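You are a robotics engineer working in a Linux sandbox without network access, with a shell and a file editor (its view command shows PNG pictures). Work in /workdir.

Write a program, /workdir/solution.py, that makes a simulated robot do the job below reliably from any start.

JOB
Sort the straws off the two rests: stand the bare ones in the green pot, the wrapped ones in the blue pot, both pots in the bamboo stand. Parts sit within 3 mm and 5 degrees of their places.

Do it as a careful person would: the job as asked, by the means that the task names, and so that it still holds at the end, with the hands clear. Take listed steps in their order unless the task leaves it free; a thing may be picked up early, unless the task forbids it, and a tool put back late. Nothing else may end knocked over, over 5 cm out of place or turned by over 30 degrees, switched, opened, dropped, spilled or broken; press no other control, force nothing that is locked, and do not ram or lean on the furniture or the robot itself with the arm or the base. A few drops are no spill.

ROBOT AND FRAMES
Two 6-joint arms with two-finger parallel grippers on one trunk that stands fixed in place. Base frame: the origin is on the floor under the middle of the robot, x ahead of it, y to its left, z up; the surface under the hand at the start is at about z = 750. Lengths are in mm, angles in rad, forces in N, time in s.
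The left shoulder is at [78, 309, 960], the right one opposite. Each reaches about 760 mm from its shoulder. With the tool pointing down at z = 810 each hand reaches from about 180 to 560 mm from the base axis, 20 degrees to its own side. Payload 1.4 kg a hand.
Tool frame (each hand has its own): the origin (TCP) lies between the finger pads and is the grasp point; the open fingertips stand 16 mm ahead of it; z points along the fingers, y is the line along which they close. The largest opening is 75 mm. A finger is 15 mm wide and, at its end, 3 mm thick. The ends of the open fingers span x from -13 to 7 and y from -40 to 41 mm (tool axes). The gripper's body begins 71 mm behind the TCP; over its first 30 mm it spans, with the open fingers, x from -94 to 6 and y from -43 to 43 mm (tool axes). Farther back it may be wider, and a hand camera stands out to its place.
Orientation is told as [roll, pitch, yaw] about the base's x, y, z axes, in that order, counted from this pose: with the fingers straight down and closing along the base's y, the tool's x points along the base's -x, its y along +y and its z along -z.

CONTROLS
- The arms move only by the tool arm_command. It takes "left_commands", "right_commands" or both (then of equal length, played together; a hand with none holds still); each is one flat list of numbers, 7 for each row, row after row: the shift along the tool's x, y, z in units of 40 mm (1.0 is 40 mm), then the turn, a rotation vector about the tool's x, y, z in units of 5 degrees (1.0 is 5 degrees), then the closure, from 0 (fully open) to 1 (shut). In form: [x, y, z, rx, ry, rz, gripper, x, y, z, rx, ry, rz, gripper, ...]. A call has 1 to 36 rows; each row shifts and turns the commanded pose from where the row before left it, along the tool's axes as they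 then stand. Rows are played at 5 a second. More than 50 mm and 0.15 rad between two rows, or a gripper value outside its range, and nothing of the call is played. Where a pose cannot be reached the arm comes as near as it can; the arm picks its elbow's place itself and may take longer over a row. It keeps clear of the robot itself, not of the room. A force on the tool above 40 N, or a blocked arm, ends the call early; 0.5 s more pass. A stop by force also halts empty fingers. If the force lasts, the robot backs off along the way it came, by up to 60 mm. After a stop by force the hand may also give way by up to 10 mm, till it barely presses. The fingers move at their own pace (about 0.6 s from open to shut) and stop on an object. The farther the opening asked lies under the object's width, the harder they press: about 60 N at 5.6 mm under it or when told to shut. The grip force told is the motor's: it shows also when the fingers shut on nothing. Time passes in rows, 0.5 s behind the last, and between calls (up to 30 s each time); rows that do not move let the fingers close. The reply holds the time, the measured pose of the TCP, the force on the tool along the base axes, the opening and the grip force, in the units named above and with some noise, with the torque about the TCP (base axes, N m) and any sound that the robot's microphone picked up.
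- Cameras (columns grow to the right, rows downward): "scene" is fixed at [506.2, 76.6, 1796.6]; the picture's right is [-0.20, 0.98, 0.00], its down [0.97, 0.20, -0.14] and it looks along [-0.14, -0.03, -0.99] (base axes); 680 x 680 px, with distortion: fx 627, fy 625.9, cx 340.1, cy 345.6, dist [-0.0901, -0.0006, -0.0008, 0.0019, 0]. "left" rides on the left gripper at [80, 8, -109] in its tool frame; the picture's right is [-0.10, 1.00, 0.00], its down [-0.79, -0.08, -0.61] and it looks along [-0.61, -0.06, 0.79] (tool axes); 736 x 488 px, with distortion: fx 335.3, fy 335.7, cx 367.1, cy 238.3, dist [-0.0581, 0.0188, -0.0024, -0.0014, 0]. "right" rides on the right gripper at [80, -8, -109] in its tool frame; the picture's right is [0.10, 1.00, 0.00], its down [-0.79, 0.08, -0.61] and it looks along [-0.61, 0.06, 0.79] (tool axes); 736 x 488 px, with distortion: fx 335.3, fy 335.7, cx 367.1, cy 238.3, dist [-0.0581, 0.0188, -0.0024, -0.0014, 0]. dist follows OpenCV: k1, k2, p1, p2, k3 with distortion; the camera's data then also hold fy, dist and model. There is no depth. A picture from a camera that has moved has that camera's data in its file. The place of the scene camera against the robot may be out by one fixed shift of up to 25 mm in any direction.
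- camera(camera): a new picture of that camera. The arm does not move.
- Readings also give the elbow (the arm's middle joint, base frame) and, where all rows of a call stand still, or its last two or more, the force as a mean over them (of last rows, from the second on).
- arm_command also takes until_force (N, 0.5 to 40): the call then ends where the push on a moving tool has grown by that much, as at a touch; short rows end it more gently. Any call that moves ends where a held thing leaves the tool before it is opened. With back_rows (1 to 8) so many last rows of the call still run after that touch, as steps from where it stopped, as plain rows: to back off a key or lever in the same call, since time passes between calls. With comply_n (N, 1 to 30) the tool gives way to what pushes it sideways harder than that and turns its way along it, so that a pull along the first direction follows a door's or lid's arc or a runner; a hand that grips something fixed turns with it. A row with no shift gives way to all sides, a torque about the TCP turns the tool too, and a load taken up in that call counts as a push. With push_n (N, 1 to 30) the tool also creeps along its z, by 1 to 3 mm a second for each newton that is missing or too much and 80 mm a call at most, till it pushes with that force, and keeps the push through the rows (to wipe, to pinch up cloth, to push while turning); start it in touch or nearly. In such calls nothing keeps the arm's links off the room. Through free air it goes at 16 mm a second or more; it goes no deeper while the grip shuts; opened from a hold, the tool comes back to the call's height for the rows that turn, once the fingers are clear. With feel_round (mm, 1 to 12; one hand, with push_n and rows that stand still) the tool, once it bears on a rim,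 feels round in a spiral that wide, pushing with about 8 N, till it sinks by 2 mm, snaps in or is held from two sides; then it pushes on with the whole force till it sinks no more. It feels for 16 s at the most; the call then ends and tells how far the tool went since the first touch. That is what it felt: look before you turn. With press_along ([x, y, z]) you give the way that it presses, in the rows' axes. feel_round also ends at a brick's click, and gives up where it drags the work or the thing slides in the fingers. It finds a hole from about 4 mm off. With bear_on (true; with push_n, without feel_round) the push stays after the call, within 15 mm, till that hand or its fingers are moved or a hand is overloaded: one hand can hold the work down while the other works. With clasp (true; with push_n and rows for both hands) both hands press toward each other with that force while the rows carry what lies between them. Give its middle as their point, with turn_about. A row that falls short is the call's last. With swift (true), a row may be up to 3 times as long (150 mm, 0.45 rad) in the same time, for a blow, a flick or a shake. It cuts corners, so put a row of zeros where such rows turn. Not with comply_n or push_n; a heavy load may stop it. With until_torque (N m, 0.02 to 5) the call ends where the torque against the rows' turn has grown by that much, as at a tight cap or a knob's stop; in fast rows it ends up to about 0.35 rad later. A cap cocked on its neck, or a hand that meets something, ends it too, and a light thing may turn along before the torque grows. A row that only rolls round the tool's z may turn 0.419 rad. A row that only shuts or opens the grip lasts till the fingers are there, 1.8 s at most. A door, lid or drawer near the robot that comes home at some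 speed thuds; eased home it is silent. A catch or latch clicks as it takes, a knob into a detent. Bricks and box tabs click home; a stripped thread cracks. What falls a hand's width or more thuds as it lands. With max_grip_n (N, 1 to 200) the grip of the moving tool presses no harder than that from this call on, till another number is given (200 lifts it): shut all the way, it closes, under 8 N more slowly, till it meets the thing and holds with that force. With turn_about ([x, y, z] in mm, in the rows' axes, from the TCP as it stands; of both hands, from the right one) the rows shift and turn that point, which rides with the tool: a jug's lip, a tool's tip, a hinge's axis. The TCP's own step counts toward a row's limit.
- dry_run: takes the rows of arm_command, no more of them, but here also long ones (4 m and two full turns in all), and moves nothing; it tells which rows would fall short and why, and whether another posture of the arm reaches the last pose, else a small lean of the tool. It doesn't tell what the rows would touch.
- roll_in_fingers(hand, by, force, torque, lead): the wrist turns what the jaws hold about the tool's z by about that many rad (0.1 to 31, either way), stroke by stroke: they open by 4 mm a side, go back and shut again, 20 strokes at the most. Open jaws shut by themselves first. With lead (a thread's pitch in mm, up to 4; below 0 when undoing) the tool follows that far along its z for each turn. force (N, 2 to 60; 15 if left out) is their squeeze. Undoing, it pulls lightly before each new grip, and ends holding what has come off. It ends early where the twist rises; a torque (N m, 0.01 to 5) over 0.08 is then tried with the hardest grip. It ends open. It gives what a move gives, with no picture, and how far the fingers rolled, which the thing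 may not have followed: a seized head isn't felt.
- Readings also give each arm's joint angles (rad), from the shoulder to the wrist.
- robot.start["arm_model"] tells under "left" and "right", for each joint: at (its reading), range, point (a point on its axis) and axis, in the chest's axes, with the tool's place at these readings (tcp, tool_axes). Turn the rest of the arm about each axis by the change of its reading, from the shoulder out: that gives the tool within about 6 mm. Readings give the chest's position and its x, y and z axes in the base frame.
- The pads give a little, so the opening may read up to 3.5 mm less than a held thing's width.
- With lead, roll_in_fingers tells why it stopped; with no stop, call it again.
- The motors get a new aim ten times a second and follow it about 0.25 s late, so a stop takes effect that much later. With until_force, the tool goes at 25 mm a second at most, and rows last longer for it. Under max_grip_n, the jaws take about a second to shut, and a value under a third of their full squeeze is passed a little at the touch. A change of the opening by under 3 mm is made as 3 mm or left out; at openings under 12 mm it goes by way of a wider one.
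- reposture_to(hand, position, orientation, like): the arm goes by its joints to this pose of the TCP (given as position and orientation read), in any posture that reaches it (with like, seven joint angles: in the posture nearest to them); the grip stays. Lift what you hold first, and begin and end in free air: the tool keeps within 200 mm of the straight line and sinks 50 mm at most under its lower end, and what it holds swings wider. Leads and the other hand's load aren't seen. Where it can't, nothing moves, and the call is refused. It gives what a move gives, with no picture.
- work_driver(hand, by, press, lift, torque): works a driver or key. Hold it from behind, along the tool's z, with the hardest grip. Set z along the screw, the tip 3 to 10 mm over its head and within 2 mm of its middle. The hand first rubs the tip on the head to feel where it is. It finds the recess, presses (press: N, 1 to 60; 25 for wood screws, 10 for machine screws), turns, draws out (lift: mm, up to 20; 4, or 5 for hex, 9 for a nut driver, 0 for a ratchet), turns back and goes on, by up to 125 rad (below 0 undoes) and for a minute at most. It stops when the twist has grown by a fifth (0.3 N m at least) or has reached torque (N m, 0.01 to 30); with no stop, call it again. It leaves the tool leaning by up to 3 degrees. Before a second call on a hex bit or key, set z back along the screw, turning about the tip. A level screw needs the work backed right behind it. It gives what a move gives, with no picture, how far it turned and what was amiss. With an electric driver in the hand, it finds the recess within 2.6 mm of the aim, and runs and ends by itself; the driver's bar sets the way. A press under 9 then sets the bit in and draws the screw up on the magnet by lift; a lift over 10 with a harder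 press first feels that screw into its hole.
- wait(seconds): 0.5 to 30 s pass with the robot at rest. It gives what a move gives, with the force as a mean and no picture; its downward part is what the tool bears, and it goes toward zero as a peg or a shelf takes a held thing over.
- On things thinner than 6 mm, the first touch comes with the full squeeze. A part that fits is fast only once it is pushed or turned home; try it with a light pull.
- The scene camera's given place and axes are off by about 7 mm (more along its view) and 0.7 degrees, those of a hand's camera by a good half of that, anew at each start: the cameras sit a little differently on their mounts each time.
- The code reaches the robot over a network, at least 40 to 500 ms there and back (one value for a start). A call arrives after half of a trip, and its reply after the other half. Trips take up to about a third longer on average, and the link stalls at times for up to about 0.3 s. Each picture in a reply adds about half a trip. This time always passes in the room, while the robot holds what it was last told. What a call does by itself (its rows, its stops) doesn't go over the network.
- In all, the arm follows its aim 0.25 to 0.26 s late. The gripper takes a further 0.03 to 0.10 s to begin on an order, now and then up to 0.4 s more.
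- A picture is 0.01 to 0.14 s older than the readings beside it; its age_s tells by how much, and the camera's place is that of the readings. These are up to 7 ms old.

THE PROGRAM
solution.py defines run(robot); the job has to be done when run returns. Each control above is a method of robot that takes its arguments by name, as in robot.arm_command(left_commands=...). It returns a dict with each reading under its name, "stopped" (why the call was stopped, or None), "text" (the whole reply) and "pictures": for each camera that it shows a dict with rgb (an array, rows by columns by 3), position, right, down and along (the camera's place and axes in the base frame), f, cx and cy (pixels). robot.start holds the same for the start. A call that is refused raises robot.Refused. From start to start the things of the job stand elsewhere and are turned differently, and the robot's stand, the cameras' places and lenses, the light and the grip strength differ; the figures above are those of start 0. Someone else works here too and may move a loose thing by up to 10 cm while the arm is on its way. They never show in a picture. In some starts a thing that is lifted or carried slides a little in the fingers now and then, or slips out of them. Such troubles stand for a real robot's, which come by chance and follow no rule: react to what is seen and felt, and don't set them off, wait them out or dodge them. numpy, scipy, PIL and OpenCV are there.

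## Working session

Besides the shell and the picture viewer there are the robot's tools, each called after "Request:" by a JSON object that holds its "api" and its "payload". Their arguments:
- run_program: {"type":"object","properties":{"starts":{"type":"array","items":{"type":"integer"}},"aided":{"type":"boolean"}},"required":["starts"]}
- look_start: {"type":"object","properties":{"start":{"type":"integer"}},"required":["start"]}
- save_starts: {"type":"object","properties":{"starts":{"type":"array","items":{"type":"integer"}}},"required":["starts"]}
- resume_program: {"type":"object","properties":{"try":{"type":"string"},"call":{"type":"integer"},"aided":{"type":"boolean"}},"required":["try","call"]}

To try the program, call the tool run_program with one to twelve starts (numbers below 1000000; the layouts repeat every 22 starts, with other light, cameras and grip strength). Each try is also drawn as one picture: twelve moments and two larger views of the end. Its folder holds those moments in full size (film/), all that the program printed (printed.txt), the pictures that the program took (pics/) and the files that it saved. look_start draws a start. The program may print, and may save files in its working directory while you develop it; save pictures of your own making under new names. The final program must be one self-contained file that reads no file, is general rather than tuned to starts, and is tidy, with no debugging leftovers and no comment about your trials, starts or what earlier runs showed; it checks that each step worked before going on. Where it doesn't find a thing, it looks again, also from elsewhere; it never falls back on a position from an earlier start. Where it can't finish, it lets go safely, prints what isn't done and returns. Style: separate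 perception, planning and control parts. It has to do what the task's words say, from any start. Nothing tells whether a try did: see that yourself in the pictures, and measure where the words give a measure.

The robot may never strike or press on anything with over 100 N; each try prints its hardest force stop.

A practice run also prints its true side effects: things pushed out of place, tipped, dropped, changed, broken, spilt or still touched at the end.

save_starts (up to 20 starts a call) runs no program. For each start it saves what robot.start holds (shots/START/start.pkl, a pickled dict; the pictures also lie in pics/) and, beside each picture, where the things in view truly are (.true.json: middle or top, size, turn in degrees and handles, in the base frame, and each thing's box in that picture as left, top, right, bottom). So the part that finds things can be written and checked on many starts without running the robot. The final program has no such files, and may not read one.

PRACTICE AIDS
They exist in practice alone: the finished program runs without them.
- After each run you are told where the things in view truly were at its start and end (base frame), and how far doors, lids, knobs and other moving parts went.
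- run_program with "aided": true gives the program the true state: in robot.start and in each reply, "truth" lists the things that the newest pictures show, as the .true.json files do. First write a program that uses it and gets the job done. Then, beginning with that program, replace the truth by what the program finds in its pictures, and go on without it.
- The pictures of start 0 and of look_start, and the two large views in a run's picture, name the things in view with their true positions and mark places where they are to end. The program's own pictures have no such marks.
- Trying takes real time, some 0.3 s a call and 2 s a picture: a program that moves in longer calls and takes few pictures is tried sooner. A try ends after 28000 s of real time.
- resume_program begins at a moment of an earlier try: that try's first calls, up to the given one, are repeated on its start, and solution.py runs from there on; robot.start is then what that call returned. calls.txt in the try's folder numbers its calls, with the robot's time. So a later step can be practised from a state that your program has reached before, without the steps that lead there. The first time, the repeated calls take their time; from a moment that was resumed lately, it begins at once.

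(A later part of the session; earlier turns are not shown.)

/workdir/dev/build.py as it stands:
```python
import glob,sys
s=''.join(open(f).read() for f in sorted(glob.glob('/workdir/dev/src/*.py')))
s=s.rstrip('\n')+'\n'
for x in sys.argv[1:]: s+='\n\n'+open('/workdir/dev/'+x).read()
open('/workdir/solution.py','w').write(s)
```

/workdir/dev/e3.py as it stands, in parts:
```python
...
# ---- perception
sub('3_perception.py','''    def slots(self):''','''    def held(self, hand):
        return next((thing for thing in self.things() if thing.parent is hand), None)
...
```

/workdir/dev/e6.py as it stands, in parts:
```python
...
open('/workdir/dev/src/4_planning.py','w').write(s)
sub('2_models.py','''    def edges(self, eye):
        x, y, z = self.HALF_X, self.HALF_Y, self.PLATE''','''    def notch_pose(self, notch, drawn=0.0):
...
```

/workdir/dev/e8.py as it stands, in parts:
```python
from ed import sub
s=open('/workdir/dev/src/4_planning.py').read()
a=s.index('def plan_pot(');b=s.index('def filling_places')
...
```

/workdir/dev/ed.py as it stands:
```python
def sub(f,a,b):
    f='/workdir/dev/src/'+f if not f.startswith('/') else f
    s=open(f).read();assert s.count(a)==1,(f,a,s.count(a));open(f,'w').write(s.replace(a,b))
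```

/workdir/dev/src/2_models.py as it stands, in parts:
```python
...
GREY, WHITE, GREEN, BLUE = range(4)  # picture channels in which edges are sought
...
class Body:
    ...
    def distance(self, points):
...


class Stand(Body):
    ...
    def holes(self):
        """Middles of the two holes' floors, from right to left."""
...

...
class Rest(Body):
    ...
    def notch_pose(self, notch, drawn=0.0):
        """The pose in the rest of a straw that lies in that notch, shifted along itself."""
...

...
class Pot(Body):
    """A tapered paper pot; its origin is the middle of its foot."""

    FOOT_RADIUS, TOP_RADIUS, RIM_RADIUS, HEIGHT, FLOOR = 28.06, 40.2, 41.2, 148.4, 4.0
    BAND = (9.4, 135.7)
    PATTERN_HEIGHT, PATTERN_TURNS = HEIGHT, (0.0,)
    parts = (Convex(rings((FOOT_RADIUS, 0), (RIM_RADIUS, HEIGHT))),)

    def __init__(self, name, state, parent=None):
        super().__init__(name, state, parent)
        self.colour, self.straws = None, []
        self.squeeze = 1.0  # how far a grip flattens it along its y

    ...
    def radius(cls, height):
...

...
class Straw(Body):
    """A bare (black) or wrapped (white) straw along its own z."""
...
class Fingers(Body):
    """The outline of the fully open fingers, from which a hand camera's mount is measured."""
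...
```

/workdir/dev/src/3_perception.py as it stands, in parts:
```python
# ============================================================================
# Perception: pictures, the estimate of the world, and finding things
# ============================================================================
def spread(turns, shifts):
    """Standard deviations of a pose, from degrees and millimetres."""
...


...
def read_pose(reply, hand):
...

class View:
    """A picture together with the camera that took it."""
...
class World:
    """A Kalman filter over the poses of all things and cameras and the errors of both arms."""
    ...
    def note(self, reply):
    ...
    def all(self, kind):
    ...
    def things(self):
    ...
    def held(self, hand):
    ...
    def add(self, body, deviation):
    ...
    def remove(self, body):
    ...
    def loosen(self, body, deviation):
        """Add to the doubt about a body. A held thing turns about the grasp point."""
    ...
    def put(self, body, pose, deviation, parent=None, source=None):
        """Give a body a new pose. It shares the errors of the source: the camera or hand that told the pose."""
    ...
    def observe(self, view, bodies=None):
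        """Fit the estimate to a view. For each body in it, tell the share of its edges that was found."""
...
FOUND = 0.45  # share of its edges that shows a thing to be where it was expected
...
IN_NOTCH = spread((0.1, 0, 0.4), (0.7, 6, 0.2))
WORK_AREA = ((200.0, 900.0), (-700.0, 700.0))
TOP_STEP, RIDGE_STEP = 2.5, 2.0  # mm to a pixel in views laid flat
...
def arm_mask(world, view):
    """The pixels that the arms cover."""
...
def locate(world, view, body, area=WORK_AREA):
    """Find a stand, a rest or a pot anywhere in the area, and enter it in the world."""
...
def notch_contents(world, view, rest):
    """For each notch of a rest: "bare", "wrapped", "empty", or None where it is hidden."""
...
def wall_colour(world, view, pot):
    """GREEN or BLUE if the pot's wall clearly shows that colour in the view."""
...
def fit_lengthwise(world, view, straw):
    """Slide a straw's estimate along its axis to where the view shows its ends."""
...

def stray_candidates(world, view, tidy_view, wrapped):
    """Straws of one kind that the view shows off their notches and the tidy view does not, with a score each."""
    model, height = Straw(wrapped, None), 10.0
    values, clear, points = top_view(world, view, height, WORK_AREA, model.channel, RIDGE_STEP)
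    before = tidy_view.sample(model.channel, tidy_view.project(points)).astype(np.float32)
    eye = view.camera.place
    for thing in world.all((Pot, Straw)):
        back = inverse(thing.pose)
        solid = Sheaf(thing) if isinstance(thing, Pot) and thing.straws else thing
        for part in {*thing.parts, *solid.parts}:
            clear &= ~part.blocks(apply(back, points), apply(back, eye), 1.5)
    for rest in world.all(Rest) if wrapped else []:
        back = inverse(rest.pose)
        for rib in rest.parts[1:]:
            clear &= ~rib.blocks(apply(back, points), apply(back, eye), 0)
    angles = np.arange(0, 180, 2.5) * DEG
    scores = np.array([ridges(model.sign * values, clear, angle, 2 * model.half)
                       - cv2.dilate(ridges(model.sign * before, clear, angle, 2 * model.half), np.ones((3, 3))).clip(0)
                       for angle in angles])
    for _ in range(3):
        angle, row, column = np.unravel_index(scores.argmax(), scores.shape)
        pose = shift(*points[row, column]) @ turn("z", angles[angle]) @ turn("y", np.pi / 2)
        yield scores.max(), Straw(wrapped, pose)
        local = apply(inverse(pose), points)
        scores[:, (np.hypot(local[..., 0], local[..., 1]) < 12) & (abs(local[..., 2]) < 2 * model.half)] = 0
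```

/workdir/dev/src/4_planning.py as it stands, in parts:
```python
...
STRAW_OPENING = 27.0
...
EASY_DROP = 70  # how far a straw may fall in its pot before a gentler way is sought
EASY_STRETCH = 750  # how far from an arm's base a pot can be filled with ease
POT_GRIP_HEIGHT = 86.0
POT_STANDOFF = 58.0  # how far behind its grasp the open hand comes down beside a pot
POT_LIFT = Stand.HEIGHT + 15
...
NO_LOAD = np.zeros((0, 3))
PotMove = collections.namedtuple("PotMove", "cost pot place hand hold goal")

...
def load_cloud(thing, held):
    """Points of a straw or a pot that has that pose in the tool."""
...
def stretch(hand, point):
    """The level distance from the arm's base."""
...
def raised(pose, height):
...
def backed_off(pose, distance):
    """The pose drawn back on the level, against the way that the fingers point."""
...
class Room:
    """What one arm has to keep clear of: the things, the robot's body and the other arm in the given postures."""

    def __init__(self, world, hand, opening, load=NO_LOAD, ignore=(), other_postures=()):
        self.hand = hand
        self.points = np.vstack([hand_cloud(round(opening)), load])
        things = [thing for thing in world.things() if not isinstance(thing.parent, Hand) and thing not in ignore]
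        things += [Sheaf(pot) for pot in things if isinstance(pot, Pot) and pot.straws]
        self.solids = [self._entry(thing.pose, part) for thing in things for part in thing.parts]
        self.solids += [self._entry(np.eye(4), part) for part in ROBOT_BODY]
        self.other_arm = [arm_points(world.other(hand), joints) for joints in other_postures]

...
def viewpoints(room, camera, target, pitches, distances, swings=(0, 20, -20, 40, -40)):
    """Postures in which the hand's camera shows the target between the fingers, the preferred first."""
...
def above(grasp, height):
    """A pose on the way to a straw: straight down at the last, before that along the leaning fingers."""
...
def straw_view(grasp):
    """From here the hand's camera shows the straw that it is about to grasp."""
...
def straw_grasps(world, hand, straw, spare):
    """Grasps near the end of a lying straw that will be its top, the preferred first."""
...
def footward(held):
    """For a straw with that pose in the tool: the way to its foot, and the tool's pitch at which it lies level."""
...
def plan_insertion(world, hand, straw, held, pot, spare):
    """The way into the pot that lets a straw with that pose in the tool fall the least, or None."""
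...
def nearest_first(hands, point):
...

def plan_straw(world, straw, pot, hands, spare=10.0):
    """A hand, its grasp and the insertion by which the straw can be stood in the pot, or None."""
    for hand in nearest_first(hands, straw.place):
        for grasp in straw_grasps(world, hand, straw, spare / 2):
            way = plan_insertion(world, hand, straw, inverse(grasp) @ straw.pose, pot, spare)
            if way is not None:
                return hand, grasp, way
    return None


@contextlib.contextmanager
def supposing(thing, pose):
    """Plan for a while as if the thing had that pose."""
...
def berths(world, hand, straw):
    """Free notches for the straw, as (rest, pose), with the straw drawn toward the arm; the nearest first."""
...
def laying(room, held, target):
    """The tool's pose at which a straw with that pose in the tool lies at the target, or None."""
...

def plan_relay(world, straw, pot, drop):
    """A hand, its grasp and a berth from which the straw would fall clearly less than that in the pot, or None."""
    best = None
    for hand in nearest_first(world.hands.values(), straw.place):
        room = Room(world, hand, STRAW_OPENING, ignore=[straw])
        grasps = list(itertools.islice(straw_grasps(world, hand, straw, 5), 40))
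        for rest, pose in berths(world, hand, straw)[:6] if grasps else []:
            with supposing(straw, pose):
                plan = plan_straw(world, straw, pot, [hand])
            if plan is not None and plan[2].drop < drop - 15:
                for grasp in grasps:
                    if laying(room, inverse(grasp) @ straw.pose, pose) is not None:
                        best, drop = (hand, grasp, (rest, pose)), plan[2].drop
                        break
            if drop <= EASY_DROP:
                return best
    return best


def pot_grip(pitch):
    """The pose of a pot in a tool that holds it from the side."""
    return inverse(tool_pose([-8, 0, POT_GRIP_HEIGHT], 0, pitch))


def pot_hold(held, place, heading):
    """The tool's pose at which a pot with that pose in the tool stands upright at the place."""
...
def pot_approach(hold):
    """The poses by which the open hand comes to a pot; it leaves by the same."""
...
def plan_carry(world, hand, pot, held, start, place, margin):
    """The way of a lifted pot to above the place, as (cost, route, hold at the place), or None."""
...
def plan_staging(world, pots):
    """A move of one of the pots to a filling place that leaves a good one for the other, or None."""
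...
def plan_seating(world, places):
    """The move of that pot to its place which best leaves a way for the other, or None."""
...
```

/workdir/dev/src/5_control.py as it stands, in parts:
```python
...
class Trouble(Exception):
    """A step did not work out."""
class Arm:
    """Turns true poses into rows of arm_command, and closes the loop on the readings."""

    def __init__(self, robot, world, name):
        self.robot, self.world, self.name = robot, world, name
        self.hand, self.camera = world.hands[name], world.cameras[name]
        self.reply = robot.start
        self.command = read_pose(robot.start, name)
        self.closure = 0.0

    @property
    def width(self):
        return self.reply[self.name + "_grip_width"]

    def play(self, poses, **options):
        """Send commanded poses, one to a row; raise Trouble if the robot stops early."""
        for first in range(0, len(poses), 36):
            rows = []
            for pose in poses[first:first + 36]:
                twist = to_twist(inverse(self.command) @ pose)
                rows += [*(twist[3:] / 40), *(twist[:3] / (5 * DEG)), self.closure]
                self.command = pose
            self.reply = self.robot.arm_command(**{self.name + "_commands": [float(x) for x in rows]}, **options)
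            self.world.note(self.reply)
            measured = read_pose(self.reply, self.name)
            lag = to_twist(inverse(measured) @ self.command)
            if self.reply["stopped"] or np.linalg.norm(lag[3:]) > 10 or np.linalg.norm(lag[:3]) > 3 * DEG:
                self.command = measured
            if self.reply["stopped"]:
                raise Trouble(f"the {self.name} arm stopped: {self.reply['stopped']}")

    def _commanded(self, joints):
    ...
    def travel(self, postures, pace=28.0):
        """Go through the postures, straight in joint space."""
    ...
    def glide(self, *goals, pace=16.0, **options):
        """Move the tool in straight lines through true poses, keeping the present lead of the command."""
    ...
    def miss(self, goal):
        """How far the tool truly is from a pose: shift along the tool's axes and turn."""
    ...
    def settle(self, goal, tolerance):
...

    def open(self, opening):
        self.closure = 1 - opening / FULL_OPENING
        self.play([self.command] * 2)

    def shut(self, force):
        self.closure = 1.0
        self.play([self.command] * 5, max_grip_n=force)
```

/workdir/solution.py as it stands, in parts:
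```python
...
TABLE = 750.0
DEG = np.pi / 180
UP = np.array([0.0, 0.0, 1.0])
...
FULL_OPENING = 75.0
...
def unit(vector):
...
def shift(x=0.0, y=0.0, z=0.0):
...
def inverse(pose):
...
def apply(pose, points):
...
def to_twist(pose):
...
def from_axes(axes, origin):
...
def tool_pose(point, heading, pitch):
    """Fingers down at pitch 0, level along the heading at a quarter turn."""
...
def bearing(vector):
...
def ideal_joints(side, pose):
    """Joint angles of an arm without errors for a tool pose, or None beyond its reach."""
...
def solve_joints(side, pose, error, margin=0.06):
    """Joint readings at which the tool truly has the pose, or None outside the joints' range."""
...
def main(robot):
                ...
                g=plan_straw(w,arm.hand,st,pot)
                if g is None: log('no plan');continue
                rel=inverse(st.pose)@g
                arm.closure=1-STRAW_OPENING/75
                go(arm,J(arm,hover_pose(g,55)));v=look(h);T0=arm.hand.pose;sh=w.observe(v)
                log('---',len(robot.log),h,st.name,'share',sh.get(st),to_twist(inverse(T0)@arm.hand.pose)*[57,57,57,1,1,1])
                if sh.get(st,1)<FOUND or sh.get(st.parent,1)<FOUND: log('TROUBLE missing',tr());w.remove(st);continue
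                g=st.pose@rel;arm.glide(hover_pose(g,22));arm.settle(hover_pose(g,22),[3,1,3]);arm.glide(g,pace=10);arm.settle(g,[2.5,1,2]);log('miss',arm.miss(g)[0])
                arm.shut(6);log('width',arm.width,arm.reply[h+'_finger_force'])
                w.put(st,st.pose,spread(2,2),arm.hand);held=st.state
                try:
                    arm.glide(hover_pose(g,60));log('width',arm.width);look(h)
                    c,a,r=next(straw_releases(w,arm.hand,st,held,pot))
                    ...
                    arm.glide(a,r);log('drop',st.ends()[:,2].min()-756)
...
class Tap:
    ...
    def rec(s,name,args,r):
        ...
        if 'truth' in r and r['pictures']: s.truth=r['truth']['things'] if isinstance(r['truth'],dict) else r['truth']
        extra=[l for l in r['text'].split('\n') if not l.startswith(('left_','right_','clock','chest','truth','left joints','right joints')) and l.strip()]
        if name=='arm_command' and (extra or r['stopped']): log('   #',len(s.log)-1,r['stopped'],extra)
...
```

```bash
cd /workdir/dev && cat > e9.py <<'E'
from ed import sub
sub('4_planning.py','''PotMove = collections''','''StrawMove = collections.namedtuple("StrawMove", "straw hand grasp goal drop berth")
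PotMove = collections''')
s=open('/workdir/dev/src/4_planning.py').read()
a=s.index('def plan_straw(');b=s.index('@contextlib.contextmanager')
s=s[:a]+'''def plan_direct(world, straw, pot, hands, spare):
    """A move that stands the straw in the pot, or None."""
    for hand in nearest_first(hands, straw.place):
        for grasp in straw_grasps(world, hand, straw, spare / 2):
            way = plan_insertion(world, hand, straw, inverse(grasp) @ straw.pose, pot, spare)
            if way is not None:
                return StrawMove(straw, hand, grasp, way.release, way.drop, None)
    return None


'''+s[b:]
a=s.index('def plan_relay(');b=s.index('def pot_grip')
s=s[:a]+'''def plan_straw(world, straw, pot, hands, spare):
    """The direct move of a straw or, if it would then fall far, a move to a better notch first; or None."""
    best = plan_direct(world, straw, pot, hands, spare)
    for hand in nearest_first(hands, straw.place):
        if best is not None and best.drop <= EASY_DROP:
            break
        room = Room(world, hand, STRAW_OPENING, ignore=[straw])
        grasps = list(itertools.islice(straw_grasps(world, hand, straw, spare / 2), 40))
        for rest, pose in berths(world, hand, straw)[:6] if grasps else []:
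            with supposing(straw, pose):
                then = plan_direct(world, straw, pot, [hand], spare + 4)
            if then is not None and (best is None or then.drop < best.drop - 15):
                goals = ((grasp, laying(room, inverse(grasp) @ straw.pose, pose)) for grasp in grasps)
                best = next((StrawMove(straw, hand, grasp, goal, then.drop, (rest, pose))
                             for grasp, goal in goals if goal is not None), best)
    return best


def choose_straw(world, straws, pot, busy):
    """The next move: strays first, then the easy straws of the hand that is at work; or None."""
    hands = list(world.hands.values())

    def order(straw):
        hand = nearest_first(hands, straw.place)[0]
        return straw.parent is not None, hand is not busy, stretch(hand, straw.place)

    straws = sorted(straws, key=order)
    direct = (plan_direct(world, straw, pot, hands, 10) for straw in straws if straw.parent is not None)
    others = (plan_straw(world, straw, pot, hands, 10) for straw in straws)
    easy = (move for move in direct if move is not None and move.drop <= EASY_DROP and straws[0].parent is not None)
    return next((move for move in itertools.chain(easy, others) if move is not None), None)


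'''+s[b:]
open('/workdir/dev/src/4_planning.py','w').write(s)
sub('5_control.py','''    def __init__(self, robot, world, name):
        self.robot, self.world, self.name = robot, world, name
        self.hand, self.camera = world.hands[name], world.cameras[name]
        self.reply = robot.start
        self.command = read_pose(robot.start, name)
        self.closure = 0.0

    @property
    def width(self):
        return self.reply[self.name + "_grip_width"]
''','''    def __init__(self, robot, world, name):
        self.robot, self.world, self.name = robot, world, name
        self.hand, self.camera = world.hands[name], world.cameras[name]
        self.command = read_pose(robot.start, name)
        self.opening = FULL_OPENING  # as commanded
''')
sub('5_control.py','''self.closure]
                self.command = pose
            self.reply = self.robot.arm_command(**{self.name + "_commands": [float(x) for x in rows]}, **options)
            self.world.note(self.reply)
            measured = read_pose(self.reply, self.name)
            lag = to_twist(inverse(measured) @ self.command)
            if self.reply["stopped"] or np.linalg.norm(lag[3:]) > 10 or np.linalg.norm(lag[:3]) > 3 * DEG:
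                self.command = measured
            if self.reply["stopped"]:
                raise Trouble(f"the {self.name} arm stopped: {self.reply['stopped']}")
''','''1 - self.opening / FULL_OPENING]
                self.command = pose
            try:
                reply = self.robot.arm_command(**{self.name + "_commands": [float(x) for x in rows]}, **options)
                fault = reply["stopped"]
            except self.robot.Refused as refusal:
                reply, fault = self.robot.wait(seconds=0.5), refusal
            self.world.note(reply)
            measured = read_pose(reply, self.name)
            lag = to_twist(inverse(measured) @ self.command)
            if fault or np.linalg.norm(lag[3:]) > 10 or np.linalg.norm(lag[:3]) > 3 * DEG:
                self.command = measured
            if fault:
                raise Trouble(f"the {self.name} arm stopped: {fault}")
''')
s=open('/workdir/dev/src/5_control.py').read()
a=s.index('    def open(')
s=s[:a]+'''    def open(self, opening):
        self.opening = opening
        self.play([self.command] * 3)

    def shut(self, opening, force):
        self.opening = opening
        self.play([self.command] * 5, max_grip_n=force)

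    def holds(self, thing):
        low, high = (5.5, 10.0) if isinstance(thing, Straw) else (50.0, 73.0)
        return self.opening < low < self.hand.opening < high


'''
open('/workdir/dev/src/5_control.py','w').write(s)
E
python e9.py; cat > src/6_task.py <<'E'
class Crew:
    """Both arms and the cameras: pictures, moves through free air, and taking stock of the things."""

    def __init__(self, robot):
        self.robot, self.world = robot, World(robot.start)
        self.arms = {hand: Arm(robot, self.world, name) for name, hand in self.world.hands.items()}
        self.start_view = View(robot.start["pictures"]["scene"], self.world.cameras["scene"])
        self.start_mask = arm_mask(self.world, self.start_view)
        self.tidy_view = None  # the table as it was at first
        self.lost = {False: 0, True: 0}  # bare and wrapped straws whose place is not known

    def view(self, name):
        return View(self.robot.camera(camera=name)["pictures"][name], self.world.cameras[name])

    def look(self, name, *needed):
        """Fit the estimate to a new picture. Raise Trouble if a thing turns out to have gone from its place."""
        view = self.view(name)
        view.shares = self.world.observe(view)
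        doubtful = [thing for thing, share in view.shares.items() if share < FOUND and not isinstance(thing.parent, Hand)
                    and (thing in needed or not isinstance(thing, Straw))]
        second = view.shares if name == "scene" or not doubtful else self.world.observe(self.view("scene"))
        for thing in doubtful:
            if second.get(thing, thing not in needed) < FOUND:
                raise Trouble(f"the {thing.name} is not where it was")
        return view

    def room(self, arm, *later):
        """The room of an arm as it is now, and with the other arm in some later poses."""
        other, thing = self.world.other(arm.hand), self.world.held(arm.hand)
        postures = [other.joints] + [solve_joints(other.side, pose, other.state, margin=0.0) for pose in later]
        return Room(self.world, arm.hand, max(arm.hand.opening, arm.opening),
                    NO_LOAD if thing is None else load_cloud(thing, thing.state),
                    other_postures=[joints for joints in postures if joints is not None])

    def move(self, arm, pose):
        self.assume(arm, solve_joints(arm.hand.side, pose, arm.hand.state, margin=0.0))

    def assume(self, arm, posture):
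        route = None if posture is None else self.room(arm).route(posture)
        if route is None:
            raise Trouble(f"the {arm.name} arm has no free way")
        arm.travel(route)

    def park(self, arm):
        side = arm.hand.side
        posture = ideal_joints(side, tool_pose([250, side * 560, 1020], side * 55 * DEG, 10 * DEG))
        if abs(posture - arm.hand.joints).max() > 0.1:
            self.assume(arm, posture)

    def watch(self, worker, target, *poses):
        """Set the other arm where it sees the target and is out of the way of the worker's poses."""
        arm = self.arms[self.world.other(worker.hand)]
        arm.opening = FULL_OPENING
        posture = next(viewpoints(self.room(arm, *poses), arm.camera, target, (45, 35, 55), (440, 500, 570),
                                  (25, 40, 10, 55)), None)
        if posture is None:
            self.park(arm)
        elif abs(posture - arm.hand.joints).max() > 0.1:
            self.assume(arm, posture)
        return arm

    def visit(self, arm, target, pitches, distances, swings=(0, 20, -20, 40, -40)):
        """A view of the target by the arm's camera, or None if there is no place for it."""
        posture = next(viewpoints(self.room(arm), arm.camera, target, pitches, distances, swings), None)
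        if posture is None:
            return None
        self.assume(arm, posture)
        return self.view(arm.name)

    def tour(self):
        """Views of the table from both hands, each of which goes back to its parking place."""
        for arm in self.arms.values():
            for x, y in ((450, 330), (450, 60), (650, 60), (650, 330)):
                view = self.visit(arm, np.array([x, arm.hand.side * y, TABLE]), (10, 25, 40), (360, 420))
                if view is not None:
                    yield view
            self.park(arm)

    def calibrate(self):
        """Measure each hand camera's mount by its fingers, which stay sharp in a mean of pictures from several poses."""
        for arm in self.arms.values():
            pictures, side = [self.view(arm.name).lens], arm.hand.side
            for y, z, heading, pitch in ((330, 1040, 0, 35), (480, 1060, 30, 60)):
                self.move(arm, tool_pose([380, side * y, z], side * heading * DEG, pitch * DEG))
                pictures.append(self.view(arm.name).lens)
            self.park(arm)
            pictures.append(self.view(arm.name).lens)
            mean = dict(pictures[0], rgb=np.mean([picture["rgb"] for picture in pictures], axis=0))
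            fingers = self.world.add(Fingers("fingers", np.eye(4), arm.hand), np.zeros(6))
            self.world.observe(View(mean, arm.camera), [fingers])
            self.world.remove(fingers)

    def find(self, thing, scene):
        """Seek a stand, a rest or a pot near its last place, on the whole table, and then with the hands' cameras."""
        areas = [WORK_AREA]
        if thing in self.world.bodies:
            areas.insert(0, [(value - 130, value + 130) for value in thing.place[:2]])
        if not (any(locate(self.world, scene, thing, area) for area in areas)
                or any(locate(self.world, view, thing) for view in self.tour())):
            raise Trouble(f"the {thing.name} cannot be found")

    def survey(self):
        """Find all things, tell the pots by their colour, and learn the errors of both arms on the way."""
        world, scene = self.world, self.view("scene")
        if self.tidy_view is None:
            rgb = np.where(self.start_mask[..., None], scene.lens["rgb"], self.start_view.lens["rgb"])
            self.tidy_view = View(dict(scene.lens, rgb=rgb), scene.camera)
        for kind, name, count in ((Stand, "stand", 1), (Rest, "rest", 2)):
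            while len(world.all(kind)) < count:
                self.find(kind(name, None), scene)
        while sum(pot.colour is not None or not pot.tried for pot in world.all(Pot)) < 2:
            self.find(Pot("pot", None), scene)
        self.list_straws(scene)
        for arm in self.arms.values():
            rest = min(world.all(Rest), key=lambda rest: stretch(arm.hand, rest.place))
            stand, pots = world.all(Stand)[0], np.mean([pot.place for pot in world.all(Pot)[-2:]], axis=0) + 60 * UP
            for target, pitches, distances in ((rest.place, (5, 15, 25), (330, 380)), (stand.place, (10, 20), (330, 380)),
                                               (pots, (40,), (400, 450)), (stand.place, (45,), (380, 420))):
                view = self.visit(arm, target, pitches, distances)
                if view is not None:
                    name_pots(world, view, world.observe(view))
            self.park(arm)
        for pot in world.all(Pot):
            pot.tried = True
        if not {GREEN, BLUE} <= {pot.colour for pot in world.all(Pot)}:
            raise Trouble("the green and the blue pot are not both in sight")

    def list_straws(self, view):
        """Bring the straws on the rests in line with what the view shows in each notch."""
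        world = self.world
        for rest in world.all(Rest):
            for notch, content in zip(rest.NOTCHES, notch_contents(world, view, rest)):
                known = [straw for straw in world.all(Straw) if straw.parent is rest and abs(straw.state[0, 3] - notch) < 10]
                if content is None or known and known[0].name.startswith(content):
                    continue
                for straw in known:
                    self.lose(straw)
                if content != "empty":
                    self.enter(world.add(Straw(content == "wrapped", rest.notch_pose(notch), rest), IN_NOTCH))
        shares = world.observe(view)
        for straw in world.all(Straw):
            if not isinstance(straw.parent, Hand) and shares.get(straw, 1) < FOUND:
                self.lose(straw)

    def lose(self, straw):
        self.world.remove(straw)
        self.lost[straw.wrapped] += 1

    def enter(self, straw):
        self.lost[straw.wrapped] = max(self.lost[straw.wrapped] - 1, 0)

    def take_stock(self):
        """Park the arms, find whatever has moved, and seek the straws that are not in a notch or a pot."""
        world = self.world
        for arm in sorted(self.arms.values(), key=lambda arm: arm.hand.place[2]):
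            self.park(arm)
        scene = self.view("scene")
        standing = [thing for thing in world.all((Stand, Rest, Pot)) if not isinstance(thing.parent, Hand)]
        shares = world.observe(scene, standing)
        for thing in standing:
            if shares.get(thing, 0) < 0.6:
                for straw in [straw for straw in world.all(Straw) if straw.parent is thing]:
                    self.lose(straw)
                self.find(thing, scene)
        self.list_straws(scene)
        for wrapped in (False, True):
            self.seek_strays(scene, wrapped)
            if self.lost[wrapped]:
                for view in self.tour():
                    world.observe(view)
                    self.list_straws(view)
                    self.seek_strays(view, wrapped)
                    if not self.lost[wrapped]:
                        break

    def seek_strays(self, view, wrapped):
        for score, straw in stray_candidates(self.world, view, self.tidy_view, wrapped):
            if score < (STRAY_HINT if self.lost[wrapped] else STRAY_PLAIN):
                break
            self.world.put(straw, straw.state, spread((5, 5, 2), (3, 3, 9)), source=view.camera)
            if self.confirm(straw, view):
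                self.enter(straw)
            else:
                self.world.remove(straw)

    def confirm(self, straw, view):
        """Look at a stray straw from two sides, to learn how it lies and whether it is one at all."""
        arm = self.arms[nearest_first(self.arms, straw.place)[0]]
        self.park(self.arms[self.world.other(arm.hand)])
        shares = []
        for way in (1, -1):
            view = self.visit(arm, straw.place, (10, 25, 40), (270, 330, 400), way * np.array([35, 20, 5]))
            if view is not None:
                shares.append(self.world.observe(view).get(straw, 0))
                fit_lengthwise(self.world, view, straw)
        self.park(arm)
        return bool(shares) and np.mean(shares) > FOUND


# ============================================================================
# The task
# ============================================================================


class Job(Crew):
    """The steps of the job. Each checks its result, and can be begun anew after a trouble."""

    def __init__(self, robot):
        super().__init__(robot)
        self.busy = None  # the hand that last handled a straw

    def pot_for(self, wrapped):
        return next(pot for pot in self.world.all(Pot) if pot.colour == (BLUE if wrapped else GREEN))

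    def fill(self, wrapped):
        """Stand all straws of one kind in their pot."""
        world, pot = self.world, self.pot_for(wrapped)
        for arm in self.arms.values():
            if isinstance(world.held(arm.hand), Straw):
                self.deliver(arm, world.held(arm.hand))
        self.arrange()
        for _ in range(40):
            straws = [straw for straw in world.all(Straw) if straw.wrapped == wrapped]
            if not straws:
                self.take_stock()
                if not any(straw.wrapped == wrapped for straw in world.all(Straw)):
                    return
                continue
            move = choose_straw(world, straws, pot, self.busy)
            if move is None:
                self.make_way(straws[0], pot)
            else:
                self.sort(move, pot)

    def arrange(self):
        """Bring pots that have straws to take within easy reach of both arms."""
        world = self.world
        pots = sorted((self.pot_for(wrapped) for wrapped in (False, True)), key=lambda pot: -pot.place[0])
        for _ in range(3):
            far = [pot for pot in pots if max(stretch(hand, pot.place) for hand in self.arms) > EASY_STRETCH
                   and any(self.pot_for(straw.wrapped) is pot for straw in world.all(Straw))]
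            move = far and (plan_staging(world, far) or plan_staging(world, [pot for pot in pots if pot not in far] + far))
            if not move:
                return
            self.move_pot(move)

    def make_way(self, straw, pot):
        """Move the pot that is in the way of a straw, or else the one that cannot be reached with it."""
        near = [other for other in self.world.all(Pot) if other.colour and straw.distance(other.place[None])[0] < 150]
        move = next(filter(None, (plan_staging(self.world, [other]) for other in near + [pot])), None)
        if move is not None:
            self.move_pot(move)
        raise Trouble(f"a {straw.name} was out of reach")

    def sort(self, move, pot):
        world, straw, arm = self.world, move.straw, self.arms[move.hand]
        self.busy, arm.opening = arm.hand, STRAW_OPENING
        self.watch(arm, pot.place + 90 * UP, straw_view(move.grasp), move.goal)
        self.move(arm, straw_view(move.grasp))
        fit_lengthwise(world, self.look(arm.name, straw, straw.parent), straw)
        move = plan_straw(world, straw, pot, [arm.hand], 5)
        if move is None:
            raise Trouble(f"a {straw.name} cannot be grasped")
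        self.take_straw(arm, straw, move.grasp)
        if move.berth is None:
            self.deliver(arm, straw)
        else:
            self.lay(arm, straw, [move.berth] + berths(world, arm.hand, straw))

    def take_straw(self, arm, straw, grasp):
        self.move(arm, above(grasp, 30))
        arm.glide(above(grasp, 17), pace=10)
        arm.settle(above(grasp, 17), (3, 1, 3))
        arm.glide(grasp, pace=8)
        arm.settle(grasp, (2.5, 1.5, 1.5))
        arm.shut(5.0, 8)
        if not arm.holds(straw):
            raise Trouble(f"the grasp of a {straw.name} failed")
        self.world.put(straw, arm.hand.pose @ pinched(inverse(arm.hand.pose) @ straw.pose), IN_FINGERS, arm.hand)
        arm.glide(above(grasp, 12), above(grasp, 60), pace=14)
        self.check_grip(arm, straw)

    def check_grip(self, arm, thing):
        if not arm.holds(thing):
            raise Trouble(f"the {thing.name} slipped out of the {arm.name} hand")

    def deliver(self, arm, straw):
        """Stand a held straw in its pot; lay it back in a notch if that cannot be done."""
        world, pot = self.world, self.pot_for(straw.wrapped)
        for attempt in range(4):
            way = plan_insertion(world, arm.hand, straw, straw.state, pot, 0)
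            if way is None:
                self.lay(arm, straw, berths(world, arm.hand, straw))
                raise Trouble(f"the {pot.name} is out of reach")
            offset, angle = arm.miss(way.clear)
            if attempt and np.linalg.norm(offset) < 30 and angle < 10 * DEG:
                break
            observer = self.watch(arm, pot.place + 90 * UP, way.clear, way.release)
            self.move(arm, way.clear)
            self.check_grip(arm, straw)
            world.loosen(straw, SLIP_OF_STRAW)
            self.look(arm.name)
            fit_lengthwise(world, self.look(observer.name, pot), straw)
        arm.glide(way.mouth, way.release, pace=18)
        self.check_grip(arm, straw)
        arm.open(STRAW_OPENING)
        world.remove(straw)
        pot.straws.append(straw)
        world.loosen(pot, NUDGE)
        arm.glide(way.away)

    def lay(self, arm, straw, options):
        """Lay a held straw in the first of the berths that the arm can reach with it."""
        room = Room(self.world, arm.hand, STRAW_OPENING)
        for rest, target in options:
            pose = laying(room, straw.state, target)
            if pose is not None:
                local = inverse(rest.pose) @ target
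                self.move(arm, above(pose, 30))
                self.world.loosen(straw, SLIP_OF_STRAW)
                self.look(arm.name, rest)
                pose = laying(room, straw.state, rest.pose @ local)
            if pose is not None:
                arm.settle(above(pose, 12), (2, 1, 3))
                arm.glide(raised(pose, 1), pace=8)
                self.check_grip(arm, straw)
                arm.open(STRAW_OPENING)
                self.world.put(straw, rest.pose @ local, IN_NOTCH, rest)
                arm.glide(above(pose, 12), above(pose, 45))
                return
        raise Trouble(f"there is no notch for the {straw.name}")

    def seats(self):
        return dict(zip((self.pot_for(False), self.pot_for(True)), self.world.all(Stand)[0].holes()))

    def seat(self):
        """Stand both pots in the holes; one that sits too near its hole's wall is set a second time."""
        for _ in range(6):
            places = {pot: hole for pot, hole in self.seats().items() if not sits(pot, hole, 2.0 if pot.sets < 2 else 2.9)}
            if not places:
                return
            move = plan_seating(self.world, places)
            if move is None:
                raise Trouble("no hand can bring a pot to the stand")
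            self.move_pot(move)
            move.pot.sets += 1

    def move_pot(self, move):
        arm, pot, origin = self.arms[move.hand], move.pot, move.pot.place.copy()
        arm.opening = FULL_OPENING
        observer = self.watch(arm, move.place + 50 * UP, move.hold, move.goal, *pot_approach(move.goal))
        self.take_pot(arm, pot, move.hold)
        try:
            self.bring_pot(arm, observer, pot, move.place)
        except Trouble:
            if pot.parent is arm.hand and arm.holds(pot):
                self.bring_pot(arm, observer, pot, origin)
            raise

    def take_pot(self, arm, pot, hold):
        world, relative = self.world, shift(*-pot.place) @ hold
        self.move(arm, pot_approach(hold)[0])
        self.look(arm.name, pot)
        arm.glide(*pot_approach(shift(*pot.place) @ relative)[1:])
        self.look(arm.name, pot)
        hold = shift(*pot.place) @ relative
        arm.settle(backed_off(hold, POT_STANDOFF), (2, 0.8, 2))
        arm.glide(backed_off(hold, 28), pace=8)
        arm.settle(backed_off(hold, 28), (2, 0.8, 2))
        arm.glide(hold, pace=8)
        arm.settle(hold, (2.5, 1.5, 2.5))
        arm.shut(0.0, 4)
        if not arm.holds(pot):
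            raise Trouble(f"the grasp of the {pot.name} failed")
        world.put(pot, arm.hand.pose @ cradled(inverse(arm.hand.pose) @ pot.pose), IN_FINGERS, arm.hand)
        pot.squeeze = arm.hand.opening / (2 * pot.radius(POT_GRIP_HEIGHT))

    def bring_pot(self, arm, observer, pot, place):
        """Carry a held pot low to the place, centre it over a hole by sight, set it down and draw back."""
        world, stand = self.world, self.world.all(Stand)[0]
        lifted = raised(arm.hand.pose, max(TABLE + POT_LIFT - pot.place[2], 0))
        arm.glide(lifted, pace=8)
        arm.settle(lifted, 3)
        self.check_grip(arm, pot)
        carry = plan_carry(world, arm.hand, pot, pot.state, lifted, place, 2)
        if carry is None:
            raise Trouble(f"there is no way for the {pot.name}")
        arm.glide(*carry[1], pace=12)
        world.loosen(pot, SLIP_OF_POT)
        in_stand, heading = place[2] > TABLE + 4, bearing(carry[2][:3, 2])
        for height in (27, 9, -1) if in_stand else (9, -1):
            self.check_grip(arm, pot)
            self.look(arm.name)
            self.look(observer.name, stand)
            if in_stand:
                place = min(stand.holes(), key=lambda hole: np.linalg.norm(hole - place))
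            hold = pot_hold(pot.state, place, heading)
            arm.settle(raised(hold, pot.place[2] - place[2]), (1.2, 0.7, 1.2))
            arm.glide(raised(hold, height), pace=6)
            world.loosen(pot, SLIP_OF_POT / 4)
        arm.open(FULL_OPENING)
        self.set_free(pot)
        arm.glide(*pot_approach(arm.hand.pose)[:0:-1], pace=10)
        self.look(arm.name, pot)
        self.look(observer.name, pot)
        self.move(arm, pot_approach(hold)[0])

    def set_free(self, pot):
        self.world.put(pot, pot.pose, spread((1.5, 1.5, 0), (2, 2, 2)), source=self.world.all(Stand)[0])
        pot.squeeze = 1.0

    def recover(self):
        """Note what has left the hands, draw them out from among the things, and take stock."""
        world = self.world
        for hand, arm in self.arms.items():
            thing = world.held(hand)
            if isinstance(thing, Straw) and not arm.holds(thing):
                self.lose(thing)
            elif isinstance(thing, Pot):
                self.set_free(thing)
            if world.held(hand) is None and arm.opening < STRAW_OPENING:
                arm.open(FULL_OPENING if hand.opening > STRAW_OPENING or isinstance(thing, Pot) else STRAW_OPENING)
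            if hand.place[2] < TABLE + 60:
                arm.glide(raised(hand.pose, 12), above(hand.pose, 50), pace=10)
            elif any(pot.distance(hand.place[None])[0] < 10 for pot in world.all(Pot)):
                arm.glide(*pot_approach(hand.pose)[:0:-1], pace=10)
        self.take_stock()

    def persist(self, step, *arguments):
        """Try a step until it works; tell whether it did."""
        for attempt in range(ATTEMPTS):
            try:
                if attempt:
                    self.recover()
                step(*arguments)
                return True
            except Trouble as trouble:
                print("Trouble:", trouble)
        return False

    def faults(self):
        """What is not done, in words."""
        faults = [f"a {straw.name} is not in its pot" for straw in self.world.all(Straw)]
        faults += [f"{count} {Straw(wrapped, None).name}(s) not found" for wrapped, count in self.lost.items() if count]
        return faults + [f"the {pot.name} is not in the stand" for pot, hole in self.seats().items() if not sits(pot, hole, 3)]


ATTEMPTS = 8


def run(robot):
    job = Job(robot)
    job.persist(job.calibrate)
    if not job.persist(job.survey):
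        print("Not done: the things of the job were not all found.")
        return
    for _ in range(2):
        job.persist(job.fill, False)
        job.persist(job.fill, True)
        job.persist(job.seat)
        job.persist(job.take_stock)
        faults = job.faults()
        if not faults:
            break
    print("Not done: " + "; ".join(faults) + "." if faults else "Done.")
E
cat >> src/3_perception.py <<'E'


def name_pots(world, view, shares):
    """Give the pots that the view shows their colour."""
    for pot in world.all(Pot):
        colour = wall_colour(world, view, pot)
        if pot.colour is None and colour not in [other.colour for other in world.all(Pot)]:
            pot.colour, pot.name = colour, "green pot" if colour == GREEN else "blue pot"


def pinched(held):
    """The pose in the tool that a straw takes when the fingers close on it."""
    axis = unit(held[:3, 2] * [1, 0, 1])
    return from_axes([np.cross([0, 1, 0], axis), [0, 1, 0], axis], held[:3, 3] * [1, 0, 1])


cradled = pinched


def sits(pot, hole, tolerance):
    """Whether the pot stands upright in the hole, its middle that near the hole's axis."""
    offset = apply(pot.pose, pot.HEIGHT / 2 * UP) - hole - pot.HEIGHT / 2 * UP
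    return np.hypot(offset[0], offset[1]) < tolerance and abs(offset[2]) < 3 and pot.axis[2] > np.cos(3 * DEG)


E
python - <<'E'
from ed import sub
sub('3_perception.py','''WORK_AREA =''','''IN_FINGERS = spread((0.5, 1.5, 0.5), (1.5, 0.4, 1.5))
SLIP_OF_STRAW = spread((0, 6, 0), (0, 0, 1))
SLIP_OF_POT = spread((0.7, 2.5, 0.3), (3, 0.3, 2))
NUDGE = spread(0, (1, 1, 0))
STRAY_HINT, STRAY_PLAIN = 3.0, 7.0  # scores worth a closer look, if a straw is missing and if none is
WORK_AREA =''')
sub('2_models.py','''        self.squeeze = 1.0''','''        self.tried, self.sets = False, 0
        self.squeeze = 1.0''')
s=open('/workdir/dev/src/3_perception.py').read()
s=s.replace('\n\n\n\n\n','\n\n\n').replace('\n\n\n\n','\n\n\n');open('/workdir/dev/src/3_perception.py','w').write(s)
E
cat > harness.py <<'E'
import pickle,sys,traceback,time,copy
np.set_printoptions(precision=1,suppress=True,linewidth=170)
LOG=open('dev.txt','w')
def log(*a): print(*a,file=LOG,flush=True)
class Tap:
    def __init__(s,robot):
        s.r=robot;s.start=robot.start;s.Refused=robot.Refused;s.log=[];s.truth=None;s.job=None;s.rec('start',{},robot.start)
    def rec(s,name,args,r):
        d={k:v for k,v in r.items() if k!='pictures'};d['pictures']={}
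        for c,p in r.get('pictures',{}).items():
            p=dict(p);p['png']=cv2.imencode('.png',p.pop('rgb'))[1];d['pictures'][c]=p
        d['call']=name;d['args']=args;s.log.append(d)
        if s.job and r.get('pictures'): d['world']=dump(s.job.world)
        if 'truth' in r and r['pictures']: s.truth=r['truth']
        extra=[l for l in r['text'].split('\n') if not l.startswith(('left_','right_','clock','chest','truth','left joints','right joints')) and l.strip()]
        if name=='arm_command' and (extra or r['stopped']): log('   #',len(s.log)-1,r['stopped'],extra)
    def __getattr__(s,name):
        def f(**a):
            r=getattr(s.r,name)(**a);s.rec(name,a,r);return r
        return f
def dump(w):
    B=list(w.bodies)
    return dict(cov=w.covariance.copy(),bodies=[(type(b).__name__,{k:(B.index(v) if k=='parent' and v in B else [x.wrapped for x in v] if k=='straws' else copy.copy(v)) for k,v in vars(b).items() if k!='parts'}) for b in B])
def wrap(cls,name,before=None,after=None):
    f=getattr(cls,name)
    def g(s,*a,**k):
        if before: before(s,*a,**k)
        r=f(s,*a,**k)
        if after: after(s,r,*a,**k)
        return r
    setattr(cls,name,g)
_run=run
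def run(robot):
    tap=Tap(robot);N=lambda:len(tap.log)-1
    def near(b,T=None):
        T=T or tap.truth
        if not T: return ''
        c=apply(b.pose,[0,0,74.2]) if isinstance(b,Pot) else b.place
        k='paper pot' if isinstance(b,Pot) else 'sleeved' if b.wrapped else 'bare'
        t=min([x for x in T if k in x['name']],key=lambda x:np.linalg.norm(x['centre']-c),default=None)
        return '' if t is None else 'true-est %s tilt %d/%.1f'%(t['centre']-c,min(t['tilt'],180-t['tilt']),np.arccos(min(1,abs(b.axis[2])))/DEG)
    def looked(s,v,name,*needed):
        sh=v.shares;held=[t for t in s.world.things() if isinstance(t.parent,Hand)]
        show=[t for t in sh if t in needed or t in held or sh[t]<FOUND]
        log(' ',N(),name,' '.join('%s%s=%.2f'%('*'*(t in held),t.name.replace(' ','_'),sh[t]) for t in show),*[('lean %.1f '%(footward(t.state)[1]/DEG) if isinstance(t,Straw) else '')+near(t) for t in held+[t for t in needed if isinstance(t,(Pot,Straw))]])
    wrap(Job,'__init__',after=lambda s,r,*a:setattr(tap,'job',s))
    wrap(Crew,'look',after=looked)
    wrap(Job,'sort',before=lambda s,m,p:log('SORT',N(),m.hand.name,m.straw.name,'drop',m.drop,'relay'*bool(m.berth),'t=%.0f'%time.process_time()))
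    wrap(Arm,'shut',after=lambda s,r,*a:log('  shut',N(),s.hand.opening,tap.log[-1][s.name+'_finger_force']))
    wrap(Job,'move_pot',before=lambda s,m:log('POT',N(),m.pot.name,m.hand.name,m.place),after=lambda s,r,m:log('  placed',apply(m.pot.pose,[0,0,74.2])-[0,0,74.2]-min([m.place] if m.place[2]<754 else s.world.all(Stand)[0].holes(),key=lambda h:np.linalg.norm(h-m.place))))
    wrap(Crew,'take_stock',before=lambda s:log('STOCK',N()),after=lambda s,r:log('  stock',len(s.world.all(Straw)),s.lost))
    wrap(Crew,'confirm',after=lambda s,r,st,v:log('  stray',N(),st.name,st.place,r,near(st)))
    wrap(Crew,'find',after=lambda s,r,t,v:log('  found',t.name,t.place))
    wrap(Job,'recover',before=lambda s:log('RECOVER',N()))
    _T=Trouble.__init__
    Trouble.__init__=lambda s,m:(_T(s,m),log('TROUBLE',N(),m))[0]
    sc=stray_candidates
    def sc2(*a):
        r=list(sc(*a));log('  cands',a[3],[('%.1f'%x,t.place[:2].round()) for x,t in r]);return r
    globals()['stray_candidates']=sc2
    if 'inject' in globals(): inject(tap)
    try: _run(tap)
    except Exception: log(traceback.format_exc());print(traceback.format_exc()[-600:])
    finally:
        log('cpu %.0f calls %d'%(time.process_time(),N()));pickle.dump(tap.log,open('log.pkl','wb'))
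E
cat >> lib.py <<'E'
def undump(d):
    w=World.__new__(World);w.covariance=d['cov'].copy();w.random=np.random.default_rng(0);w.bodies=[]
    for k,v in d['bodies']:
        b=Straw(v['wrapped'],None) if k=='Straw' else globals()[k].__new__(globals()[k]);vars(b).update(v);w.bodies.append(b)
    for b in w.bodies:
        if isinstance(b.parent,int): b.parent=w.bodies[b.parent]
        if isinstance(b,Pot): b.straws=[Straw(x,None) for x in b.straws]
    w.hands={b.name:b for b in w.bodies if isinstance(b,Hand)}
    w.cameras={b.name.split()[0]:b for b in w.bodies if type(b) is Body}
    return w
def at(L,i):
    w=undump(L[i]['world']);c,p=next(iter(L[i]['pictures'].items()));return w,View(p,w.cameras[c])
E
python build.py harness.py && python -c "import ast;ast.parse(open('/workdir/solution.py').read())" && python -m pyflakes ../solution.py 2>&1 | head; df -h /workdir | tail -1; du -sh /workdir/runs
```

```text
python3.13: No module named pyflakes
/dev/vda        252G  2.6G   79G   4% /
954M	/workdir/runs
```

Request:
{"api": "run_program", "payload": {"starts": [1,11], "aided": true}}

```text
start 1: the program ran to its end; ended at 2350 s after 965 calls; force stops 0; side effects: none; picture: runs/008_start1/film.png
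truly, at the start (base frame, mm): green paper pot middle [686.0, -57.0, 824.0], turned 60.0 degrees; bare straw middle [424.0, 193.0, 771.0], turned -89.0 degrees; bare straw middle [416.0, 286.0, 771.0], turned -89.0 degrees; bare straw middle [471.0, -308.0, 771.0], turned -75.0 degrees; bare straw middle [495.0, -397.0, 771.0], turned -75.0 degrees; bare straw middle [415.0, 131.0, 772.0], turned -89.0 degrees; bare straw middle [488.0, -335.0, 771.0], turned -75.0 degrees; bare straw middle [409.0, 224.0, 771.0], turned -89.0 degrees; blue paper pot middle [633.0, 74.0, 824.0], turned 47.0 degrees; sleeved straw middle [422.0, 255.0, 772.0], turned -89.0 degrees; sleeved straw middle [517.0, -423.0, 772.0], turned -75.0 degrees; sleeved straw middle [417.0, 162.0, 772.0], turned -89.0 degrees; sleeved straw middle [477.0, -274.0, 772.0], turned -75.0 degrees; sleeved straw middle [497.0, -365.0, 772.0], turned -75.0 degrees; bamboo stand middle [445.0, -30.0, 765.0], turned -90.0 degrees; straw rest middle [417.0, 208.0, 761.0], turned -89.0 degrees
truly, at the end (base frame, mm): green paper pot middle [445.0, -91.0, 832.0], turned 62.0 degrees; bare straw middle [463.0, -96.0, 858.0], turned -138.0 degrees; bare straw middle [470.0, -91.0, 861.0], turned -124.0 degrees; bare straw middle [463.0, -79.0, 858.0], turned -43.0 degrees; bare straw middle [458.0, -90.0, 857.0], turned -68.0 degrees; bare straw middle [458.0, -102.0, 857.0], turned -129.0 degrees; bare straw middle [453.0, -96.0, 858.0], turned -70.0 degrees; bare straw middle [451.0, -109.0, 857.0], turned -107.0 degrees; blue paper pot middle [540.0, 67.0, 803.0], turned -111.0 degrees; sleeved straw middle [624.0, -22.0, 768.0], turned 44.0 degrees; sleeved straw middle [656.0, -15.0, 765.0], turned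 48.0 degrees; sleeved straw middle [625.0, -7.0, 763.0], turned 47.0 degrees; sleeved straw middle [630.0, -1.0, 763.0], turned -139.0 degrees; sleeved straw middle [643.0, 5.0, 763.0], turned 43.0 degrees; straw rest middle [490.0, -352.0, 761.0], turned -75.0 degrees
Trouble: the left arm stopped: stopped in row 3 (left hand): the arm was blocked (forearm on something outside); the commanded pose is now the measured one
Trouble: a bare straw was out of reach
Trouble: a bare straw was out of reach
Trouble: a bare straw was out of reach
Trouble: a bare straw was out of reach
Trouble: a bare straw was out of reach
Trouble: the bare straw is not where it was
Trouble: the bare straw is not where it was
Trouble: the bare straw is not where it was
Trouble: the blue pot is not where it was
Trouble: the blue pot cannot be found
Trouble: the blue pot cannot be found
Trouble: the blue pot cannot be found
Trouble: the blue pot cannot be found
Trouble: the blue pot cannot be found
Trouble: the blue pot cannot be found
Trouble: the blue pot cannot be found
Trouble: the blue pot cannot be found
Trouble: the blue pot cannot be found
Trouble: the blue pot cannot be found
Trouble: the blue pot cannot be found
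Trouble: the blue pot cannot be found
Trouble: the blue pot cannot be found
Trouble: the blue pot cannot be found
Trouble: the blue pot cannot be found
Not done: a bare straw is not in its pot; a bare straw is not in its pot; the blue pot is not in the stand.

start 11: the program ran to its end; ended at 2990 s after 1340 calls; force stops 0; side effects: sort bare on the floor; sort bare on the floor; picture: runs/008_start11/film.png
truly, at the start (base frame, mm): green paper pot middle [721.0, -92.0, 824.0], turned -155.0 degrees; bare straw middle [522.0, 238.0, 771.0], turned -91.0 degrees; bare straw middle [517.0, 331.0, 771.0], turned -91.0 degrees; bare straw middle [559.0, -223.0, 771.0], turned -88.0 degrees; bare straw middle [562.0, -316.0, 771.0], turned -88.0 degrees; bare straw middle [510.0, 176.0, 771.0], turned -91.0 degrees; bare straw middle [570.0, -254.0, 771.0], turned -88.0 degrees; bare straw middle [508.0, 269.0, 771.0], turned -91.0 degrees; blue paper pot middle [625.0, 57.0, 824.0], turned 56.0 degrees; sleeved straw middle [522.0, 300.0, 772.0], turned -91.0 degrees; sleeved straw middle [578.0, -346.0, 772.0], turned -88.0 degrees; sleeved straw middle [514.0, 207.0, 772.0], turned -91.0 degrees; sleeved straw middle [572.0, -192.0, 772.0], turned -88.0 degrees; sleeved straw middle [571.0, -285.0, 772.0], turned -88.0 degrees; straw rest middle [516.0, 254.0, 761.0], turned -91.0 degrees
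truly, at the end (base frame, mm): green paper pot middle [607.0, -148.0, 796.0], turned -125.0 degrees; bare straw middle [686.0, -95.0, 761.0], turned 124.0 degrees; bare straw middle [686.0, -82.0, 760.0], turned 133.0 degrees; bare straw middle [559.0, -223.0, 771.0], turned -88.0 degrees; bare straw middle [190.0, -567.0, 8.0], turned -47.0 degrees; bare straw middle [690.0, -105.0, 761.0], turned 120.0 degrees; bare straw middle [246.0, -557.0, 3.0], turned -150.0 degrees; bare straw middle [757.0, -59.0, 762.0], turned -47.0 degrees; blue paper pot middle [625.0, 57.0, 824.0], turned 56.0 degrees; sleeved straw middle [522.0, 300.0, 772.0], turned -91.0 degrees; sleeved straw middle [578.0, -347.0, 772.0], turned -88.0 degrees; sleeved straw middle [514.0, 207.0, 772.0], turned -91.0 degrees; sleeved straw middle [573.0, -193.0, 772.0], turned -88.0 degrees; sleeved straw middle [571.0, -285.0, 772.0], turned -88.0 degrees
 no notch for the bare straw
Trouble: there is no notch for the bare straw
Trouble: there is no notch for the bare straw
Trouble: there is no notch for the bare straw
Trouble: there is no notch for the bare straw
Trouble: there is no notch for the bare straw
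Trouble: the green pot is not where it was
Trouble: the green pot cannot be found
Trouble: the green pot cannot be found
Trouble: the green pot cannot be found
Trouble: the green pot cannot be found
Trouble: the green pot cannot be found
Trouble: the green pot cannot be found
Trouble: the green pot cannot be found
Trouble: the green pot cannot be found
Trouble: the green pot cannot be found
Trouble: the green pot cannot be found
Trouble: the green pot cannot be found
Trouble: the green pot cannot be found
Trouble: the green pot cannot be found
Trouble: the green pot cannot be found
Trouble: the green pot cannot be found
Trouble: the green pot is not where it was
Trouble: the green pot cannot be found
Trouble: the green pot cannot be found
Trouble: the green pot cannot be found
Trouble: the green pot cannot be found
Trouble: the green pot cannot be found
Trouble: the green pot cannot be found
Trouble: the green pot cannot be found
Trouble: there is no notch for the bare straw
Trouble: the green pot cannot be found
Trouble: the green pot cannot be found
Trouble: the green pot cannot be found
Trouble: the green pot cannot be found
Trouble: the green pot cannot be found
Trouble: the green pot cannot be found
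Trouble: the green pot cannot be found
Trouble: the green pot is not where it was
Trouble: the green pot cannot be found
Trouble: the green pot cannot be found
Trouble: the green pot cannot be found
Trouble: the green pot cannot be found
Trouble: the green pot cannot be found
Trouble: the green pot cannot be found
Trouble: the green pot cannot be found
Trouble: the green pot cannot be found
Trouble: the green pot cannot be found
Trouble: the green pot cannot be found
Trouble: the green pot cannot be found
Trouble: the green pot cannot be found
Trouble: the green pot cannot be found
Trouble: the green pot cannot be found
Trouble: the green pot cannot be found
Not done: a wrapped straw is not in its pot; a bare straw is not in its pot; a bare straw is not in its pot; a bare straw is not in its pot; a wrapped straw is not in its pot; a wrapped straw is not in its pot; a wrapped straw is not in its pot; a wrapped straw is not in its pot; the green pot is not in the stand; the blue pot is not in the stand.
```

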